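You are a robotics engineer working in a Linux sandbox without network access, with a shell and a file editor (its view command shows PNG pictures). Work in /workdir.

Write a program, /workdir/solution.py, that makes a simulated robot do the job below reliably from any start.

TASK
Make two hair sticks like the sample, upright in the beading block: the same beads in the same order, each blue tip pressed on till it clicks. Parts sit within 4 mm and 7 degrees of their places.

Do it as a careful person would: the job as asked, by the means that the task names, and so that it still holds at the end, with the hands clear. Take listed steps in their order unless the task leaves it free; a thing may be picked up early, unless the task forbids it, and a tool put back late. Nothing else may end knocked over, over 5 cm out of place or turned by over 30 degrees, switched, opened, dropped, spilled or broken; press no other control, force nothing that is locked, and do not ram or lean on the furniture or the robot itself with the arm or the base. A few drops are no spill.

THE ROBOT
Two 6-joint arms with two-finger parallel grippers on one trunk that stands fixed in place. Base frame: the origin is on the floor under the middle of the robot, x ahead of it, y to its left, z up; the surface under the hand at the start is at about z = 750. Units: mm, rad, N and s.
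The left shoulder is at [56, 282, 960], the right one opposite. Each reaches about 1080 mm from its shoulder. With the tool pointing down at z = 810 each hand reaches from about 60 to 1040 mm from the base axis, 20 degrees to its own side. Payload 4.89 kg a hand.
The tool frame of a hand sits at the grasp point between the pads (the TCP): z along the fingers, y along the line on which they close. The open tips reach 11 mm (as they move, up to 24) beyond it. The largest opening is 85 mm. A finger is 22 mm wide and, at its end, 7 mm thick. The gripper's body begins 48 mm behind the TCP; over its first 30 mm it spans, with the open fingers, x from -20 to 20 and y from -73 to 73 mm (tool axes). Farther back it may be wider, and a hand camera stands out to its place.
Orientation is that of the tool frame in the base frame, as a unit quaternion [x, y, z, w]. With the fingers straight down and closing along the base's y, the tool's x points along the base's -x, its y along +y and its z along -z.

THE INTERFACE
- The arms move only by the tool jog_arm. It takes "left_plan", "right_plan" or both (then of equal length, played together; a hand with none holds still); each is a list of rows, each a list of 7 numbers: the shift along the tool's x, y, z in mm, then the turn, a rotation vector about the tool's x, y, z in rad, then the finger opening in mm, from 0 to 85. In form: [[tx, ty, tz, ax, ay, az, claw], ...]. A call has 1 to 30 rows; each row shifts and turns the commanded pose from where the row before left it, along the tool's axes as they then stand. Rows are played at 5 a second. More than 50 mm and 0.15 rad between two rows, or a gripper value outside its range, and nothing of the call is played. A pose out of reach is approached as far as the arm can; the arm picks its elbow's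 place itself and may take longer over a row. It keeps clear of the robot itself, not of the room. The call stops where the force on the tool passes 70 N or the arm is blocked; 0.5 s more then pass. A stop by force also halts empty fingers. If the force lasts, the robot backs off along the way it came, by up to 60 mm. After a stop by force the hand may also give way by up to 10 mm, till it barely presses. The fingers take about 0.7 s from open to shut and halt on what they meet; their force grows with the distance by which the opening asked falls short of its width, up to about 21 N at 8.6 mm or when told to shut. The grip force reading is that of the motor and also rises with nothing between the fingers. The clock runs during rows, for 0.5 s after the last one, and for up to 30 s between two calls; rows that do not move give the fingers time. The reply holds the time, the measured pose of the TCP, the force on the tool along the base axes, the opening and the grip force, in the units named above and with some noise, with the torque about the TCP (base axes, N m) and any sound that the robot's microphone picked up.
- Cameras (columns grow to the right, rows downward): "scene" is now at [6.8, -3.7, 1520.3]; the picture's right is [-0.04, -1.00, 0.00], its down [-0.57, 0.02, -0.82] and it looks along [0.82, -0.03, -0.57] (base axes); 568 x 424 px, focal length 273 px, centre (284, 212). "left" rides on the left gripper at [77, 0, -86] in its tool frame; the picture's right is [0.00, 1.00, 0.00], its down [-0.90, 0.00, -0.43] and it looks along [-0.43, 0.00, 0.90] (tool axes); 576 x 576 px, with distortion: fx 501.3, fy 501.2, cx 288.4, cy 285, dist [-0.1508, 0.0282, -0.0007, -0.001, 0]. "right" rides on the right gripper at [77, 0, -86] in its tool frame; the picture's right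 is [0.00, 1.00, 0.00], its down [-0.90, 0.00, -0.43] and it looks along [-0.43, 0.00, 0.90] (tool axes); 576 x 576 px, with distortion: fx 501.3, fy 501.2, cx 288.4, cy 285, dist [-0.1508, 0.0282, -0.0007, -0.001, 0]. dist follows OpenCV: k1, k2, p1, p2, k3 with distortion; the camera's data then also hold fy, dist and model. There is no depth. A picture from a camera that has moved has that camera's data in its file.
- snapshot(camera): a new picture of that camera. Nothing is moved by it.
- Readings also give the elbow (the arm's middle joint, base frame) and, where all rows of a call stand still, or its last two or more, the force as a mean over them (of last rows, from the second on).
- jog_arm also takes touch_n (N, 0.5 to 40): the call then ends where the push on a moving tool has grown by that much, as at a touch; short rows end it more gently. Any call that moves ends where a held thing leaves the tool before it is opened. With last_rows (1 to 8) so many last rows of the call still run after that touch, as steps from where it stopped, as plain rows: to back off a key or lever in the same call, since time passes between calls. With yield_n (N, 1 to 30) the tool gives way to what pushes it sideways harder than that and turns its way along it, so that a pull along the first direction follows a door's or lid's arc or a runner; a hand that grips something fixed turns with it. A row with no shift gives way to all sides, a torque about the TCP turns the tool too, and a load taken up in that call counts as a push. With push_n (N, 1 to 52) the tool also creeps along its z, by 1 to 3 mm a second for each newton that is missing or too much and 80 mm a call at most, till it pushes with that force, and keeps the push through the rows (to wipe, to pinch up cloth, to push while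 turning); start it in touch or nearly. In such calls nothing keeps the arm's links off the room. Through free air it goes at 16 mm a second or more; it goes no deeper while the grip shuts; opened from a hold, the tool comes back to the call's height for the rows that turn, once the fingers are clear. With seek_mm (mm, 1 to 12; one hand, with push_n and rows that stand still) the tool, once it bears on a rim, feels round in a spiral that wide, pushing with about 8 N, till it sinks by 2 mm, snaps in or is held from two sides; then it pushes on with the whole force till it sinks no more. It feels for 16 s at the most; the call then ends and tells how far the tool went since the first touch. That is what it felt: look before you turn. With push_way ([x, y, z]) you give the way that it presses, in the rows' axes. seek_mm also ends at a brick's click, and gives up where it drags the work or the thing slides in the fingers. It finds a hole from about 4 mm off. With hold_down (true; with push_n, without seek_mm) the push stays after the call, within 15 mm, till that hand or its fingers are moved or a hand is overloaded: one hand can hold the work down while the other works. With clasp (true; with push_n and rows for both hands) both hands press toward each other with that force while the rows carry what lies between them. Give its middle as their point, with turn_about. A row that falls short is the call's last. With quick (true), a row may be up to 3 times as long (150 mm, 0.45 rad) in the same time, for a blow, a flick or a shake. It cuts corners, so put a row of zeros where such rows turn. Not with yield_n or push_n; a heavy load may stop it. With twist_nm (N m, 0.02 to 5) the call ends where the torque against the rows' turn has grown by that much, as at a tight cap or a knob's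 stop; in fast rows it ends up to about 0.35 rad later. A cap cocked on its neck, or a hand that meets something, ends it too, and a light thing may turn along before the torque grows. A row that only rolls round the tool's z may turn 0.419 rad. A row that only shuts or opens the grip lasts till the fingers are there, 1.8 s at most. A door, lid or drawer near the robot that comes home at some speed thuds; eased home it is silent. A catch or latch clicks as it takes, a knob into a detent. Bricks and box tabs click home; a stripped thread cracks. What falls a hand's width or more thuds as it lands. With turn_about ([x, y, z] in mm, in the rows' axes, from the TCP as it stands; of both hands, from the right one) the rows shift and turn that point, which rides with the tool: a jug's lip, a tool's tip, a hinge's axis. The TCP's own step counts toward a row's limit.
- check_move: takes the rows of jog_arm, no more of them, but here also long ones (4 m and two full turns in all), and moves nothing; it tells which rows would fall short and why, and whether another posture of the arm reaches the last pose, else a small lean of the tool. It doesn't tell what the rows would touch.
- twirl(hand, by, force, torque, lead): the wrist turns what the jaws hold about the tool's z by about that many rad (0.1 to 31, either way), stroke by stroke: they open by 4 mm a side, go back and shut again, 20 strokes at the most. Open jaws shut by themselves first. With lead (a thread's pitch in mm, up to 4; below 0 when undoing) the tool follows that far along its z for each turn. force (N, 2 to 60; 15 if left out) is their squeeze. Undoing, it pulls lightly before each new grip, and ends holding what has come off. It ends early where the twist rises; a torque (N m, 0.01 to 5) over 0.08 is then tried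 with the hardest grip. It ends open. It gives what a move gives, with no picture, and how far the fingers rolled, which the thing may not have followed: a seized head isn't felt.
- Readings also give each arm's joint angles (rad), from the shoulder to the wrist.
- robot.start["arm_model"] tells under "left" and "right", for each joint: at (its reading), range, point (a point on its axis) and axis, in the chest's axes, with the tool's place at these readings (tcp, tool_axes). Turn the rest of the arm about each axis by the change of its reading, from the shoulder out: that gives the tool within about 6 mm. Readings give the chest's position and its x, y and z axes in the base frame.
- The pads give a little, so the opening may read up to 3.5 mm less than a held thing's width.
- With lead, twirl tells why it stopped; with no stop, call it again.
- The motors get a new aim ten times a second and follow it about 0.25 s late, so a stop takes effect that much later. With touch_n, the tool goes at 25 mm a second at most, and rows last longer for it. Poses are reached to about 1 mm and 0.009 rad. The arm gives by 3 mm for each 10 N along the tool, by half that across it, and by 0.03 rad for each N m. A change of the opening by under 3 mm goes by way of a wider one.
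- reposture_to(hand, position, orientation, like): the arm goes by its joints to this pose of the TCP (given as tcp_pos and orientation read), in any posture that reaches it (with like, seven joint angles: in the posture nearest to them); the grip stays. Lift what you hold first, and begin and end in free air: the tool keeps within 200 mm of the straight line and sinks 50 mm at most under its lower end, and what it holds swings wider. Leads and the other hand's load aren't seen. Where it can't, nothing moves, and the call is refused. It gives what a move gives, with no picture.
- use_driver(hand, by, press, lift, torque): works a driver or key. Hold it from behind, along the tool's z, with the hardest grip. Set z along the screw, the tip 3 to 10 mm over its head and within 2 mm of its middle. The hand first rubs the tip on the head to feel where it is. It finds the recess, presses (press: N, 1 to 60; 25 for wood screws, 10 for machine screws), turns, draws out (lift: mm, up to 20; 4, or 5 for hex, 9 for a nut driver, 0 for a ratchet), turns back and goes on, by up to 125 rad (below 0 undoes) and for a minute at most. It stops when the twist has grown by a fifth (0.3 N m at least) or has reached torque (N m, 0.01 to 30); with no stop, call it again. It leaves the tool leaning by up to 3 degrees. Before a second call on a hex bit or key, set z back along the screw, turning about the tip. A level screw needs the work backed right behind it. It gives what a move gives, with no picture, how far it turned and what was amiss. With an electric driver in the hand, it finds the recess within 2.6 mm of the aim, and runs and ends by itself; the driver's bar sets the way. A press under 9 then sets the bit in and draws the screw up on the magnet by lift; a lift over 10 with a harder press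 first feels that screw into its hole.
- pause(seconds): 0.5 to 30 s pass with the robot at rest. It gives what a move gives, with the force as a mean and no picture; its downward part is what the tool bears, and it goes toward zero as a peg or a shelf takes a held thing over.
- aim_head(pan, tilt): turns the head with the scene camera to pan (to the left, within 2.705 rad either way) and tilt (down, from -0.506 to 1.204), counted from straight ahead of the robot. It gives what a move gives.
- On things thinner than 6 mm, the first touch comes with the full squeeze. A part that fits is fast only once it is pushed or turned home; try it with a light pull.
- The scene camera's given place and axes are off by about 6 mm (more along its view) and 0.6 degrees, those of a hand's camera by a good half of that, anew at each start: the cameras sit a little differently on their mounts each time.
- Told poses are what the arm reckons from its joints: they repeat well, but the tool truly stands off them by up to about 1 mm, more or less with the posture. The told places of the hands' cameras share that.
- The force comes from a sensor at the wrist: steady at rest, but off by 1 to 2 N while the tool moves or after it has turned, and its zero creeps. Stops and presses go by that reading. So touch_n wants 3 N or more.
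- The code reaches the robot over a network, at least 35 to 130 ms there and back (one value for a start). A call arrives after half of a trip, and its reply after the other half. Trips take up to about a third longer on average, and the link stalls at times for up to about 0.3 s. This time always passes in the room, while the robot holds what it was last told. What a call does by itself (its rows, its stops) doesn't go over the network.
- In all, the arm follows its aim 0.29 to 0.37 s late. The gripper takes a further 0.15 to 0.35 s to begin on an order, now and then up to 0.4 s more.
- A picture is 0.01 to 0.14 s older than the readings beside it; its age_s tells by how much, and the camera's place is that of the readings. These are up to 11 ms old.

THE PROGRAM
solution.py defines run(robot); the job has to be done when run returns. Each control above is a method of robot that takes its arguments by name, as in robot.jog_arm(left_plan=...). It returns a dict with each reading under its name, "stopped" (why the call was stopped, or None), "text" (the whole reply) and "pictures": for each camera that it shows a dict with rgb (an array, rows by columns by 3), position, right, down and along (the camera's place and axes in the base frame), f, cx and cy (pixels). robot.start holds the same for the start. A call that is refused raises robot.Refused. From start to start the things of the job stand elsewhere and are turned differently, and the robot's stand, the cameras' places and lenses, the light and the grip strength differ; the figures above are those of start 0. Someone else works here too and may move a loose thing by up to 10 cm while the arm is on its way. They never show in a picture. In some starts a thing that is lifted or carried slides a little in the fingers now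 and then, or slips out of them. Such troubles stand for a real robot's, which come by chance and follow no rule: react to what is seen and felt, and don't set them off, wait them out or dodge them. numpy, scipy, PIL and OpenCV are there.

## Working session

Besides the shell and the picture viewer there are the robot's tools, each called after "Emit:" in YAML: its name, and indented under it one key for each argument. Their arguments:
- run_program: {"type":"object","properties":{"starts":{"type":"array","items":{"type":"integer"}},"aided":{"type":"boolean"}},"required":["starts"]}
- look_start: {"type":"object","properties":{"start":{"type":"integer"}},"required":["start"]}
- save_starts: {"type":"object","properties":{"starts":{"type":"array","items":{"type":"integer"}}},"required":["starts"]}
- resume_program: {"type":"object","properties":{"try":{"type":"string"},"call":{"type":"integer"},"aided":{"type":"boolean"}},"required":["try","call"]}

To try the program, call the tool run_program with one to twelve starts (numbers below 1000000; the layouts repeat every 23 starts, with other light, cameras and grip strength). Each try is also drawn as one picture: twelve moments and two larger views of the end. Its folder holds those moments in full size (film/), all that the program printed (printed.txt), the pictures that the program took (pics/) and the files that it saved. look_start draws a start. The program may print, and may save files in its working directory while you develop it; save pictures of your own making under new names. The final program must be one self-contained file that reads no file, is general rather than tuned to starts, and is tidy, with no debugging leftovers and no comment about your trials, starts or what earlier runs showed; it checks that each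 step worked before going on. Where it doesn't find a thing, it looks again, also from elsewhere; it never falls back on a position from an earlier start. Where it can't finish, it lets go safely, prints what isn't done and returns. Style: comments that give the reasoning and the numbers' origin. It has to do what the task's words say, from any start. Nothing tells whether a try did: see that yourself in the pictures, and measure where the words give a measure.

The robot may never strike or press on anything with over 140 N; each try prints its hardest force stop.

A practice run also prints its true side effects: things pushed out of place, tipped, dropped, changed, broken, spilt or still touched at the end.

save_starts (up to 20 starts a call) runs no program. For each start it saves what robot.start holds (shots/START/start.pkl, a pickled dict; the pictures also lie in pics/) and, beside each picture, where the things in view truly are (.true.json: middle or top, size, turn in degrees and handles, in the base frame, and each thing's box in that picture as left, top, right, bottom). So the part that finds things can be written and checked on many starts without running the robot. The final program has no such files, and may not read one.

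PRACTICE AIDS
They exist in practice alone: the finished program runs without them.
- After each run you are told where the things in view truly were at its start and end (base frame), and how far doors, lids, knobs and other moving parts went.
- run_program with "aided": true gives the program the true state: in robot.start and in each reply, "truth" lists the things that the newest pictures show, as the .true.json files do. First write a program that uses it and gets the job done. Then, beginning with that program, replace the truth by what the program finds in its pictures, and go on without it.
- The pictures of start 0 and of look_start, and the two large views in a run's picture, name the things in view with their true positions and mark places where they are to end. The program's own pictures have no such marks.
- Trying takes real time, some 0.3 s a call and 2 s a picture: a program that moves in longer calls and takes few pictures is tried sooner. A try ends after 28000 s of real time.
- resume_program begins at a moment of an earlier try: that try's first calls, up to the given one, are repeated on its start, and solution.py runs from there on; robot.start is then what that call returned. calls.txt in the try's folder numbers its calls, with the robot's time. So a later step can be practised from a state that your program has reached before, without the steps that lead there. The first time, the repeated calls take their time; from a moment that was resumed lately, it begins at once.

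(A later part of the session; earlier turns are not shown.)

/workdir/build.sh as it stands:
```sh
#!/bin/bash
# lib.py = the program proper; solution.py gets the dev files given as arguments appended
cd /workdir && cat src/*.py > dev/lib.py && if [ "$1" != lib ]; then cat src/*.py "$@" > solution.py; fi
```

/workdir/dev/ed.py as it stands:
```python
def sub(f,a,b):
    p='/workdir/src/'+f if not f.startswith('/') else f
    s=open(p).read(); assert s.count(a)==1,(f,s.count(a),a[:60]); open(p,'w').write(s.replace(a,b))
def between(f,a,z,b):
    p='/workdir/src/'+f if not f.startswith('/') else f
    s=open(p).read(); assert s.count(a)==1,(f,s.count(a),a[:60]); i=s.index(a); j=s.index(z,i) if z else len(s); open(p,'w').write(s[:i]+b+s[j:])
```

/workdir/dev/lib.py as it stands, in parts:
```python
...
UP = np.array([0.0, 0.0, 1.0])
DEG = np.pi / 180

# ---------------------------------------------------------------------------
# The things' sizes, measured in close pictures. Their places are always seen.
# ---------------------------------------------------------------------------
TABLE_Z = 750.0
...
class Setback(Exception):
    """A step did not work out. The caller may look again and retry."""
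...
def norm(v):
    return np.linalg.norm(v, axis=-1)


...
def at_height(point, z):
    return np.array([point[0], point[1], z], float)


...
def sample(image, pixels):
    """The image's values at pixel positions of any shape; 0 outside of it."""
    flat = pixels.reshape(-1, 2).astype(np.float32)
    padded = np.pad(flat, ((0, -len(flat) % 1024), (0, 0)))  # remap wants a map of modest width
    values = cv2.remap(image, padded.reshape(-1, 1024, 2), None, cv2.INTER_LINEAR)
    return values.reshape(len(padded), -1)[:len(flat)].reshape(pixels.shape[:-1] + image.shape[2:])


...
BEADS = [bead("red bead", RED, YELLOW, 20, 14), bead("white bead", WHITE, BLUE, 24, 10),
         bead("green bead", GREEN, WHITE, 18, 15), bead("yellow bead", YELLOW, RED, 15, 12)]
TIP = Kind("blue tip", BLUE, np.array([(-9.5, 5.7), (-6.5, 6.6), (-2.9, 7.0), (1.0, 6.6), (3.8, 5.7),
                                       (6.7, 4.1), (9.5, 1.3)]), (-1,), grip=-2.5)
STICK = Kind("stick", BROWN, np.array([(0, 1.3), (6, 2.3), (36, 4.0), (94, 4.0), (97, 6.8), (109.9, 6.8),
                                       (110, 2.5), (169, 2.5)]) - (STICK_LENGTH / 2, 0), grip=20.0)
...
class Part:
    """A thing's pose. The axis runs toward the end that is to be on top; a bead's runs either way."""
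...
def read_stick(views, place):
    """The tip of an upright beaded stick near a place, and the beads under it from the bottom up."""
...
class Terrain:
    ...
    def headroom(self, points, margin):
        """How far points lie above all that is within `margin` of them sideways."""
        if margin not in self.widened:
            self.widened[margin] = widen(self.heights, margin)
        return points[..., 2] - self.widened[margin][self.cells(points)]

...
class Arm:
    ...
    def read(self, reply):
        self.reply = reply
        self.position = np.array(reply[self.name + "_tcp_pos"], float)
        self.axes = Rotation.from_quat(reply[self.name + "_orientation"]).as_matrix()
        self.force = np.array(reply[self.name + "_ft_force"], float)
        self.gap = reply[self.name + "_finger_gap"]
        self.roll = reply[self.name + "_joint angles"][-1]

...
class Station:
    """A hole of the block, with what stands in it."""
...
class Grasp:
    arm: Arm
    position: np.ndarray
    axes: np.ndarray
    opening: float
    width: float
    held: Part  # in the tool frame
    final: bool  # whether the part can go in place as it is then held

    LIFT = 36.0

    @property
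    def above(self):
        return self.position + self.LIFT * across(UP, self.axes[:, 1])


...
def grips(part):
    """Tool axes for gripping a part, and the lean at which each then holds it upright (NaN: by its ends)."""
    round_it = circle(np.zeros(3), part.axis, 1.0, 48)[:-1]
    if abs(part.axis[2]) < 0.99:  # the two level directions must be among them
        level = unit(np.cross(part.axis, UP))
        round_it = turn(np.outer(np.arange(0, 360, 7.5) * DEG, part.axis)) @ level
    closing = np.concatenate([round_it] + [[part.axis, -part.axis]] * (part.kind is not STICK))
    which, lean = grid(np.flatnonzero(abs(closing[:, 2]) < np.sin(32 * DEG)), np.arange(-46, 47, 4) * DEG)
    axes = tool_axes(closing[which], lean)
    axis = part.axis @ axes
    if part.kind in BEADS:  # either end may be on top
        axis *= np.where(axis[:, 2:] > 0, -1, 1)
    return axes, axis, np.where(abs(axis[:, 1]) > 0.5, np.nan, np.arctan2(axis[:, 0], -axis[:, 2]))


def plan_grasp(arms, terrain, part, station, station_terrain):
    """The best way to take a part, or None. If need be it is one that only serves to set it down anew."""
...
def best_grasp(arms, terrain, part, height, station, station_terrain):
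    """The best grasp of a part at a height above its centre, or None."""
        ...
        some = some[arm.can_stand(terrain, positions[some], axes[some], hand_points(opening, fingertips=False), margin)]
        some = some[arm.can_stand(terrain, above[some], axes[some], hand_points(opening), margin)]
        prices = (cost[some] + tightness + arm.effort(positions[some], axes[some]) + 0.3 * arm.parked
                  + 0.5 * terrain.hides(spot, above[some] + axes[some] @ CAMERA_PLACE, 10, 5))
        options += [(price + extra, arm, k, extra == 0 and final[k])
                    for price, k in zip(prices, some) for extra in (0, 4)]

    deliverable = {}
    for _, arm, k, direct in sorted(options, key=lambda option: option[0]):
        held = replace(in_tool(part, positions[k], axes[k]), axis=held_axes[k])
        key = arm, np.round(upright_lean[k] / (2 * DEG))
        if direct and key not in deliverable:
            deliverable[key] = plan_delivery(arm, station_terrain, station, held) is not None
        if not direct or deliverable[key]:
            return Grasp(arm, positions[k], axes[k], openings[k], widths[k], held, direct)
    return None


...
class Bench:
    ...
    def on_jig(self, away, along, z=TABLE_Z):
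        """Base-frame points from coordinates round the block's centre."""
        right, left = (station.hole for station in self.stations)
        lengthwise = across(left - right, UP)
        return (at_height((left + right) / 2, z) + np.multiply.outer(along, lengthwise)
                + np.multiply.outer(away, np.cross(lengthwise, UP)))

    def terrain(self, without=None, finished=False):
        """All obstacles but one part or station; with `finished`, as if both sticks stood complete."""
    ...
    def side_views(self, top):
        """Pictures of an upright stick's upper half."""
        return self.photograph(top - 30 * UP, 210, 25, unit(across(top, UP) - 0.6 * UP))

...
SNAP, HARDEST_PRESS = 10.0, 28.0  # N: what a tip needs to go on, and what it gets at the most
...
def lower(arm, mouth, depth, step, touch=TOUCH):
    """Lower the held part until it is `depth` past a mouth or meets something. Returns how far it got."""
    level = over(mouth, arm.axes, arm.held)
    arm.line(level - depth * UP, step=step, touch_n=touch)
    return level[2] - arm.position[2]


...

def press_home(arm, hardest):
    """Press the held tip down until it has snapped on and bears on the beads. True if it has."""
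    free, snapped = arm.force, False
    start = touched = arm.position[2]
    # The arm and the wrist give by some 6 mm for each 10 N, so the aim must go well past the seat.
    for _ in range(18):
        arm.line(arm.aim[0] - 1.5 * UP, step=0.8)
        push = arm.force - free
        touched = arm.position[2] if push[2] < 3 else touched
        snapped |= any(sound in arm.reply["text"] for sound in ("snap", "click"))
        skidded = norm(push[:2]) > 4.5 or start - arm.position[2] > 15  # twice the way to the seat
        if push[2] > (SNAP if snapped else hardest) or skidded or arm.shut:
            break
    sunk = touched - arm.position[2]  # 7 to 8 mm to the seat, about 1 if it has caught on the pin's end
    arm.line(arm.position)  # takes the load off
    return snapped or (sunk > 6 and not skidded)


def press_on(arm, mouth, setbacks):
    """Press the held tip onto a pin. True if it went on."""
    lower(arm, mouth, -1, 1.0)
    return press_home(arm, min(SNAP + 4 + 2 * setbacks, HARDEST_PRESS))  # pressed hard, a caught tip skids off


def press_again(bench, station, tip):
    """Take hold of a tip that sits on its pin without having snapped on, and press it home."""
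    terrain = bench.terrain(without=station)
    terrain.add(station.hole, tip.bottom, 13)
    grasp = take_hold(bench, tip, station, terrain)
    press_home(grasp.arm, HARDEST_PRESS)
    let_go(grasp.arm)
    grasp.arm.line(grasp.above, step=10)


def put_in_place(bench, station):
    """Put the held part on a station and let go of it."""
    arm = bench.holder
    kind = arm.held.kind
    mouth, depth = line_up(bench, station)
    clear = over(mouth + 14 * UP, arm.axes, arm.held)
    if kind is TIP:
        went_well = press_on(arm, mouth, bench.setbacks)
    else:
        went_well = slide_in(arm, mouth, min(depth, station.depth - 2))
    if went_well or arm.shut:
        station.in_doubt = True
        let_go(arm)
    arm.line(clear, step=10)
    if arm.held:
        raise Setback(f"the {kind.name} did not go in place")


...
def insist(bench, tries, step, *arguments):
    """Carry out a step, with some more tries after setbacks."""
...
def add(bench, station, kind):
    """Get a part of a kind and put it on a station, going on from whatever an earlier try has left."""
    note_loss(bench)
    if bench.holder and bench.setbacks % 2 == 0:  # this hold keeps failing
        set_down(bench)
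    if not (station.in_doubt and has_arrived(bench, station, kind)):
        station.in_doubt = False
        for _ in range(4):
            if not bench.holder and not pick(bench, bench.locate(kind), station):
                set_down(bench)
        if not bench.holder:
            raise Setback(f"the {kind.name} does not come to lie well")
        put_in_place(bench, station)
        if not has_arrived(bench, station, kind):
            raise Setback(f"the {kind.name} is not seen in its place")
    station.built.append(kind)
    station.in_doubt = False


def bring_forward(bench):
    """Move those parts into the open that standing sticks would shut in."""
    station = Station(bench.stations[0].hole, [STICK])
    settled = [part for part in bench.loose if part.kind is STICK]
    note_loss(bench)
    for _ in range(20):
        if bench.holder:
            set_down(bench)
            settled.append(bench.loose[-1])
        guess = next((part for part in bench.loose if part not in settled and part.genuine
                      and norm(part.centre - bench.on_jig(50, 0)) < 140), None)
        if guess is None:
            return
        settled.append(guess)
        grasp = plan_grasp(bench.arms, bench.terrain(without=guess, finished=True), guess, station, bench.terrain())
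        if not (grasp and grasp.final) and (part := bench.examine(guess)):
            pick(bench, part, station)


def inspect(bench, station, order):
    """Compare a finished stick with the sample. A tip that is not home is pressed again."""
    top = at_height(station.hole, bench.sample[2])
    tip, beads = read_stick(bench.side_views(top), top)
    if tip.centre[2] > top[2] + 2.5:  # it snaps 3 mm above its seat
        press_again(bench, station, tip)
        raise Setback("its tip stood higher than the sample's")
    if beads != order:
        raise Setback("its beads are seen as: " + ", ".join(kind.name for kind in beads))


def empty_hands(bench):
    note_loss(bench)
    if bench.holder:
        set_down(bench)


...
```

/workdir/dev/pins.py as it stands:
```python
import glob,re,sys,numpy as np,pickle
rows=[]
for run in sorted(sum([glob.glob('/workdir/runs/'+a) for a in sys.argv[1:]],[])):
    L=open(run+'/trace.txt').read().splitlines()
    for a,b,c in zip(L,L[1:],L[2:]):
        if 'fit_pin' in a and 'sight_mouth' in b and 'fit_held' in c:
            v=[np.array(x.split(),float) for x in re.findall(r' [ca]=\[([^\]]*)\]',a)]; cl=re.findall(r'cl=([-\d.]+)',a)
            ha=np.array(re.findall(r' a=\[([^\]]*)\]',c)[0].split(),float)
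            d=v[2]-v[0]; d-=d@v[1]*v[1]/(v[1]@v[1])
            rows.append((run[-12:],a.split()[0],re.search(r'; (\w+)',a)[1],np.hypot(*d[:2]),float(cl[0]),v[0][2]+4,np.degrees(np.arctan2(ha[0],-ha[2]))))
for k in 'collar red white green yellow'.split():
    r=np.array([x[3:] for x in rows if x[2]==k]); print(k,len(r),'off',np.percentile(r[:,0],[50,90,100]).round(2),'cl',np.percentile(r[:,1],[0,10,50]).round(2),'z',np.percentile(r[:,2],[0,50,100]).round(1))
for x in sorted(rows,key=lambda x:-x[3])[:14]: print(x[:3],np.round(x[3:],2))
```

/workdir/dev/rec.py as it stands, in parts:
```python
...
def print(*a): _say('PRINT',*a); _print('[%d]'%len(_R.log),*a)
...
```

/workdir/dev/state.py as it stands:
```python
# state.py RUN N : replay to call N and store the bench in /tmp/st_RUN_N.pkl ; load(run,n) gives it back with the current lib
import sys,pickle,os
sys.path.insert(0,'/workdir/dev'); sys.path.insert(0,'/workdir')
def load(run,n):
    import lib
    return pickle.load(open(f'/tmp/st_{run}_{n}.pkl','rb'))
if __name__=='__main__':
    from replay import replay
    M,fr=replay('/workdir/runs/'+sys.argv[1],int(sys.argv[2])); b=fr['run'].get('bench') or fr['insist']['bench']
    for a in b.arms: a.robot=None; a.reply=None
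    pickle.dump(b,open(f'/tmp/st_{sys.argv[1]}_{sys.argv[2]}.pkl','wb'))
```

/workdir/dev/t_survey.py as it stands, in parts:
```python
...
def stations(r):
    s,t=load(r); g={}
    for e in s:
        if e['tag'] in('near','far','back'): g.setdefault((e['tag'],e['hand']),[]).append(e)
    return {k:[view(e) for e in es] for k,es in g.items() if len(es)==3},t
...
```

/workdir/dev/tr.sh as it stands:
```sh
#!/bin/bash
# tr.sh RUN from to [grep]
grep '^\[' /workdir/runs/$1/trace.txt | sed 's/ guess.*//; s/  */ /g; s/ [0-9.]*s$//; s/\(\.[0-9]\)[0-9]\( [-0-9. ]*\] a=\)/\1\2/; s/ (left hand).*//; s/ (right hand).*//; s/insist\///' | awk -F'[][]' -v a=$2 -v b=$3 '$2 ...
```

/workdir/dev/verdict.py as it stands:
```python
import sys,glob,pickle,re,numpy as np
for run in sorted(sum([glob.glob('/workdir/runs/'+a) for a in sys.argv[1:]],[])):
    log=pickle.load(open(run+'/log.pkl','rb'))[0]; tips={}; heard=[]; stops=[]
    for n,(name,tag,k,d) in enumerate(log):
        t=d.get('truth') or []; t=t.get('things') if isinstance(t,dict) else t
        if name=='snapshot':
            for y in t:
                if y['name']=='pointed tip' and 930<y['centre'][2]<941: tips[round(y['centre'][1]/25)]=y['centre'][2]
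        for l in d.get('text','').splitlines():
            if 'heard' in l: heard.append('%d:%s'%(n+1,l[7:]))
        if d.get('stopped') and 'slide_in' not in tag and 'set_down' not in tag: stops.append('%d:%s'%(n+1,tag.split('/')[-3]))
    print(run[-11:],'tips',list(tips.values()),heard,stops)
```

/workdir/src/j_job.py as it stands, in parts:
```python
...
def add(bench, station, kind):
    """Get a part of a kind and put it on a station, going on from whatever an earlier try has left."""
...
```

```bash
cd /workdir; W=200 dev/tr.sh 019_start145 430 441; grep -h -A3 'examine green bead c=\[98' runs/01[5678]_start{7,99,122}/trace.txt 2>/dev/null | sed 's/ guess.*//; s/  */ /g' | cut -c1-170; W=200 dev/tr.sh 018_start123 385 420 'examine'
```

```text
[433] examine green bead c=[982.9 65.7 765.5 ] a=[0. 0. 1.] cl=2.00 cr=0.81 ERR=[-0.1 -0.2 0.5] tilt 0/0
[433] plan_grasp right p=[979.3 55.59 786.59] z=[ 0.36 0.63 -0.68] y=[ 0.77 -0.62 -0.17] open=26.0 final=False held=[-8.3 0. 22.21] [ 0.75 0. -0.66]
[436] refind green bead c=[983.2 64.77 765.5 ] a=[0. 0. 1.] cl=1.97 cr=0.79 ERR=[ 0.3 -1.2 0.5] tilt 0/0
[441] PRINT Trying again: the fingers closed to 0.0 mm, which is not the green bead.
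[93] examine green bead c=[983.64 65.88 765.5 ] a=[0. 0. 1.] cl=1.99 cr=0.68 ERR=[ 0.6 -0.1 0.5] tilt 0/0
[93] plan_grasp left p=[982.02 66.86 786.2 ] z=[ 0.32 -0.19 -0.93] y=[-0.52 -0.86 0. ] open=30.0 final=True held=[-6. -0. 19.91] [ 0.37 0. -0.93] 3.7s
[96] refind green bead c=[983.59 66.07 765.5 ] a=[0. 0. 1.] cl=2.35 cr=0.89 ERR=[0.6 0.1 0.5] tilt 0/0 0.2s
[99] pick gap=17.2 held=[-6.14 0. 20.16]
--
[92] examine green bead c=[982.68 66.5 765.5 ] a=[0. 0. 1.] cl=1.65 cr=0.71 ERR=[-0.3 0.5 0.5] tilt 0/0
[92] plan_grasp left p=[981.06 67.48 786.2 ] z=[ 0.32 -0.19 -0.93] y=[-0.52 -0.86 0. ] open=30.0 final=True held=[-6. -0. 19.91] [ 0.37 0. -0.93] 0.6s
[95] refind green bead c=[983.03 66.25 765.5 ] a=[0. 0. 1.] cl=1.85 cr=0.86 ERR=[0. 0.3 0.5] tilt 0/0 0.1s
[98] pick gap=17.7 held=[-6.54 -0. 19.69]
--
[92] examine green bead c=[982.89 65.68 765.5 ] a=[0. 0. 1.] cl=2.06 cr=0.75
[92] plan_grasp left p=[981.41 66.86 786.2 ] z=[ 0.29 -0.23 -0.93] y=[-0.62 -0.78 0. ] open=30.0 final=True held=[-6. 0. 19.91] [ 0.37 0. -0.93] 0.5s
[95] refind green bead c=[982.88 65.77 765.5 ] a=[0. 0. 1.] cl=1.95 cr=0.86 0.1s
[98] pick gap=17.3 held=[-5.59 -0. 20.29]
[385] examine None
[410] examine red bead c=[ 776.9 -399.98 760. ] a=[-0.51 -0.77 0.39] cl=2.98 cr=0.83
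```

```bash
cd /workdir; cat > /tmp/e.py <<'E'
from ed import *
sub('h_plan.py','''    final: bool  # whether the part can go in place as it is then held
''','''    final: bool  # whether the part can go in place as it is then held
    cost: float  # 1 to 2 for a roomy grasp that is final, over 4 for one that is not
''')
sub('h_plan.py','''    for _, arm, k, direct in sorted(''','''    for price, arm, k, direct in sorted(''')
sub('h_plan.py','''widths[k], held, direct)''','''widths[k], held, direct, price)''')
E
cd dev; PYTHONPATH=. python3 /tmp/e.py; cd ..; ./build.sh lib; cat > dev/zone.py <<'E'
import sys,time; sys.path.insert(0,'/workdir/dev')
from state import load
import lib,numpy as np,inspect as I
from lib import *
b=load(sys.argv[1],int(sys.argv[2])); b.loose=[]
if len(sys.argv)>3: exec(I.getsource(lib.grips).replace('-46, 47',f'-46, {sys.argv[3]}'),lib.__dict__)
b.stations[0].built=[STICK]+BEADS+[TIP]; st=b.stations[1]; st.built=[STICK]+BEADS[:2]
T,T2=b.terrain(),b.terrain(without=st); print(b.on_jig(0,0).round())
al=range(120,-121,-30); print('   ',*['%4d'%a for a in al])
for away in (82,55,20,-20,-55):
    row=[]
    for along in al:
        p=Part(BEADS[2],b.on_jig(away,along,765.5),UP)
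        if T.headroom(p.centre,10)<0: row.append('   #'); continue
        g=best_grasp(b.arms,T,p,0,st,T2); row.append('   -' if g is None else '%4.1f'%g.cost)
    print('%3d'%away,*row)
E
python3 dev/zone.py 017_start98 117 > /tmp/o1 & python3 dev/zone.py 019_start145 460; wait; cat /tmp/o1;  python3 dev/zone.py 017_start93 212 > /tmp/o1 & python3 dev/zone.py 019_start145 460 63; wait; cat /tmp/o1
```

```text
[925. 149. 750.]
     120   90   60   30    0  -30  -60  -90 -120
 82    #    -    -    -    -    -    -    -  1.9
 55    #    -    -    -    -    -    -  7.4  1.7
 20    -    -    #    #    #    #    #  8.2  1.4
-20  0.9  3.1    #    #    #    #    #  5.9  1.1
-55  0.9  0.9  2.4  3.7  1.7  1.9  1.3  1.0  1.0
[875. -50. 750.]
     120   90   60   30    0  -30  -60  -90 -120
 82    #    -    -    -    -    -    -  0.6  0.5
 55    #    -    -    -    -    -    -  1.1  0.5
 20    -    -    #    #    #    #    #  1.5  0.5
-20  1.0  3.3    #    #    #    #    #  2.2  0.5
-55  0.9  1.0  1.6  1.6  1.5  1.6  1.3  0.5  0.5
[925. 149. 750.]
     120   90   60   30    0  -30  -60  -90 -120
 82    #    -    -    -    -    -    -    -  1.2
 55    #    -    -    -    -    -    -  2.4  1.0
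 20    -    -    #    #    #    #    #  2.5  0.8
-20  0.9  1.9    #    #    #    #    #  1.5  0.7
-55  0.9  0.9  2.4  3.7  1.7  1.9  1.3  0.7  0.7
[825. 100. 750.]
     120   90   60   30    0  -30  -60  -90 -120
 82    #  5.8  5.0  3.2    -    -  1.1  0.6  0.5
 55    #    -  7.3  7.7  7.2    -    -  0.8  0.5
 20    -    -    #    #    #    #    #  1.4  0.5
-20  0.8  3.5    #    #    #    #    #  2.0  0.5
-55  0.8  0.8  1.3  1.2  1.5  1.6  1.1  0.6  0.5
```

```bash
cd /workdir; python3 - <<'E'
s=open('dev/zone.py').read()
s=s.replace("T,T2=","""mode=sys.argv[4] if len(sys.argv)>4 else ''
if 'R' in mode: st=b.stations[0]; st.built=[STICK]+BEADS[:2]; b.stations[1].built=[]
if 'L' in mode: b.stations[0].built=[]
if 'c' in mode:
    hp=lib.hand_points
    def hand_points(*a,**k):
        p=hp(*a,**k).copy(); m=(p[:,2]<=-150)|((p[:,2]<-80)&(abs(p[:,1])>20)); r=norm(p[m,:2]); p[m,:2]*=np.minimum(1,46/np.maximum(r,1))[:,None]; return p
    lib.hand_points=hand_points
T,T2=""").replace("(82,55,20,-20,-55)","(82,55,20)")
open('dev/zone.py','w').write(s)
E
(for m in c Lc; do echo $m; python3 dev/zone.py 017_start98 117 59 $m;python3 dev/zone.py 017_start93 212 59 $m; done) > /tmp/o1 & (for m in Rc; do echo $m; python3 dev/zone.py 017_start98 117 59 $m;python3 dev/zone.py 017_start93 212 59 $m; done); wait; cat /tmp/o1
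```

```text
Rc
[875. -50. 750.]
     120   90   60   30    0  -30  -60  -90 -120
 82    #    -  1.9  8.9  3.7    -  1.4  0.6  0.5
 55    #    -    -    -    -    -    -  1.1  0.5
 20    -    -    #    #    #    #    #  1.3  0.5
[825. 100. 750.]
     120   90   60   30    0  -30  -60  -90 -120
 82    #  5.8  1.7  1.5  3.1  6.7  1.1  0.6  0.5
 55    #    -  6.8  5.5  7.2    -    -  0.8  0.5
 20    -    -    #    #    #    #    #  1.0  0.5
c
[875. -50. 750.]
     120   90   60   30    0  -30  -60  -90 -120
 82    #    -    -    -    -    -  1.4  0.6  0.5
 55    #    -    -    -    -    -    -  1.1  0.5
 20    -    -    #    #    #    #    #  1.3  0.5
[825. 100. 750.]
     120   90   60   30    0  -30  -60  -90 -120
 82    #  5.8  5.0  3.2  5.1    -  1.1  0.6  0.5
 55    #    -  7.3  7.7  7.2    -    -  0.8  0.5
 20    -    -    #    #    #    #    #  1.0  0.5
Lc
[875. -50. 750.]
     120   90   60   30    0  -30  -60  -90 -120
 82    #    -    -    -    -  1.4  1.3  0.6  0.5
 55    #    -    -    -    -  7.1  7.0  1.1  0.5
 20    -    -    #    #    #    #    #  1.3  0.5
[825. 100. 750.]
     120   90   60   30    0  -30  -60  -90 -120
 82    #  5.8  5.0  3.2  3.2  1.3  1.1  0.6  0.5
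 55    #    -  7.3  7.7  7.1  5.7  7.1  0.8  0.5
 20    -    -    #    #    #    #    #  1.0  0.5
```

```bash
cd /workdir; cat > /tmp/e.py <<'E'
from ed import *
sub('h_plan.py','''< np.sin(32 * DEG)), np.arange(-46, 47, 4) * DEG)''','''< np.sin(32 * DEG)), np.arange(-46, 55, 4) * DEG)''')
sub('h_plan.py','''    cost: float  # 1 to 2 for a roomy grasp that is final, over 4 for one that is not
''','''    cost: float  # under 2 for a roomy grasp, over 4 for one that is not final
''')
sub('j_job.py','''        if not (grasp and grasp.final) and''','''        if not (grasp and grasp.cost < 2) and''')
sub('j_job.py','''def press_home(arm, hardest):
    """Press the held tip down until it has snapped on and bears on the beads. True if it has."""
''','''def press_home(arm, setbacks):
    """Press the held tip down until it has snapped on and bears on the beads. True if it has."""
    hardest = min(SNAP + 4 + 2 * setbacks, HARDEST_PRESS)  # gently at first: pressed hard, a caught tip skids off
''')
between('j_job.py','def press_on(','def press_again','')
sub('j_job.py','''    press_home(grasp.arm, HARDEST_PRESS)''','''    press_home(grasp.arm, bench.setbacks + 1)''')
sub('j_job.py','''        went_well = press_on(arm, mouth, bench.setbacks)
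''','''        lower(arm, mouth, -1, 1.0)
        went_well = press_home(arm, bench.setbacks)
''')
between('j_job.py','def inspect(','def empty_hands','')
sub('j_job.py','''# ---------------------------------------------------------------------------
# The job
''','''def compare_with_sample(bench, station):
    """Check a stick that has just got its tip. A tip that is not home is pressed again."""
    top = at_height(station.hole, bench.sample[2])
    tip, beads = read_stick(bench.side_views(top), top)
    if tip.centre[2] > top[2] + 2.5:  # it snaps 3 mm above its seat
        press_again(bench, station, tip)
        raise Setback("the blue tip stood higher than the sample's")
    if beads != station.beads:
        raise Setback("the beads are seen as: " + ", ".join(kind.name for kind in beads))


# ---------------------------------------------------------------------------
# The job
''')
sub('j_job.py','''    station.built.append(kind)
''','''    if kind is TIP:
        compare_with_sample(bench, station)
    station.built.append(kind)
''')
sub('j_job.py','''                if kind is TIP:
                    insist(bench, 4, inspect, bench, station, order)
''','')
E
cd dev; PYTHONPATH=. python3 /tmp/e.py; cd ..; ./build.sh lib; python3 dev/state.py 019_start145 86 | tail -1; cat > /tmp/a.py <<'E'
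import sys,time; sys.path.insert(0,'/workdir/dev')
from state import load
from lib import *
for run,n in (('019_start145',86),('017_start98',117)):
    b=load(run,n); st=Station(b.stations[0].hole,[STICK])
    for p in b.loose:
        if p.kind is not STICK and p.genuine and norm(p.centre - b.on_jig(50, 0)) < 190:
            g=plan_grasp(b.arms,b.terrain(without=p,finished=True),p,st,b.terrain()); print(p.kind.name,p.centre.round(),p.axis.round(1),g and g.cost.round(2))
E
python3 /tmp/a.py; grep -n 'read_stick' runs/018_*/trace.txt | sed 's/.*c=\[[^ ]* *[^ ]* *\([0-9.]*\).*/\1/' | tr '\n' ' '
```

```text
[86] calls 86 cpu 37 10:42 10:42
red bead [942.  10. 766.] [ 0.  -0.1  1. ] 1.25
green bead [860.  13. 766.] [ 0.  -0.1  1. ] 0.64
green bead [984.  66. 766.] [ 0.1 -0.   1. ] 4.44
green bead [ 792. -162.  766.] [-0.   0.1  1. ] 1.0
yellow bead [ 908. -141.  764.] [ 0. -0.  1.] 1.81
white bead [958. -22. 763.] [0. 0. 1.] None
937.09 936.38 935.54 937.01 935.65 935.42 937.69 936.76 936.21 937.33 936.95 936.76 937.49 936.48 936.39 937.81 935.67 936.64 935.65 936.12 934.63 936.48 935.62 935.14 936.99 936.53 936.43 936.99 935.89 936.13 936.9 935.29 935.91 938.07 937.14 937.54 
```

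```bash
cd /workdir; for r in runs/019_*; do grep 'read_stick (' $r/trace.txt | sed 's/.*c=\[ *[^ ]* *[^ ]* *\([0-9.]*\).*/\1/' | tr '\n' ' '; echo; done; python3 dev/verdict.py '019_*' | cut -c1-200; grep -h 'fit_held stick' runs/019_start12[78]/trace.txt | sed 's/.*cl=/cl=/' | tr '\n' ';' | sed 's/cr=0.00//g; s/  */ /g' | cut -c1-900;  python3 dev/pins.py '019_*' | head -5
```

```text
937.71 943.15 936.71 944.9 936.76 
937.29 942.59 936.49 943.5 936.32 
936.76 941.56 936.02 942.94 
937.53 942.37 936.41 
19_start127 tips [936.0, 936.0] ['340:snap', '442:thud', '584:snap'] ['313:lower']
19_start128 tips [936.0, 936.0] ['364:snap', '468:thud', '632:snap'] ['337:lower']
19_start129 tips [936.0] ['390:snap', '491:thud', '688:thud'] ['363:lower']
19_start145 tips [936.0] ['344:snap'] ['317:lower']
cl=1.51 ERR=[-0.2 -0.1 -1. ] tilt 90/90 0.4s;cl=1.70 ERR=[ 0.7 -0.9 1.1] tilt 1/1 0.5s;cl=1.64 ERR=[ 0.8 -1.3 1.3] tilt 1/1 0.5s;cl=1.44 ERR=[-0. -0.1 -1.3] tilt 90/90 0.4s;cl=1.68 ERR=[ 2.1 -1.8 -1. ] tilt 1/0 0.5s;cl=1.75 ERR=[ 2.1 -1.6 -1. ] tilt 1/0 0.5s;cl=1.60 ERR=[ 0.5 0.1 -1.5] tilt 91/90 0.5s;cl=1.78 ERR=[ 1. -1. 0.8] tilt 1/1 0.5s;cl=1.78 ERR=[ 1.7 -1.2 0.4] tilt 1/1 0.4s;cl=1.78 ERR=[ 1.4 -1.4 0.2] tilt 0/1 0.4s;cl=1.63 ERR=[ 0.5 -0.1 -1. ] tilt 90/90 0.5s;cl=1.55 ERR=[ 1.6 -1.3 -0.1] tilt 0/1 0.3s;cl=1.64 ERR=[ 2.2 -0.7 0.3] tilt 0/1 0.3s;
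collar 8 off [0.35 0.52 0.7 ] cl [1.4  1.43 1.62] z [933.5 934.1 934.6]
red 8 off [0.44 0.49 0.57] cl [2.34 2.39 2.52] z [933.3 934.  934.5]
white 10 off [0.48 0.73 0.89] cl [2.51 2.54 2.88] z [933.1 934.2 934.9]
green 7 off [0.36 0.59 0.64] cl [1.92 1.96 2.1 ] z [932.2 934.1 934.8]
yellow 7 off [0.13 0.3  0.42] cl [1.87 1.91 1.99] z [934.3 935.2 935.9]
```

```bash
cd /workdir; cat > /tmp/e.py <<'E'
from ed import *
sub('j_job.py','''top[2] + 2.5:  # it snaps 3 mm above its seat''','''top[2] + 3:  # a loose tip rests 5 mm above its seat; the pictures are good to 2''')
E
cd dev; PYTHONPATH=. python3 /tmp/e.py; cd ..; ./build.sh dev/rec.py
```

```text
(no output)
```

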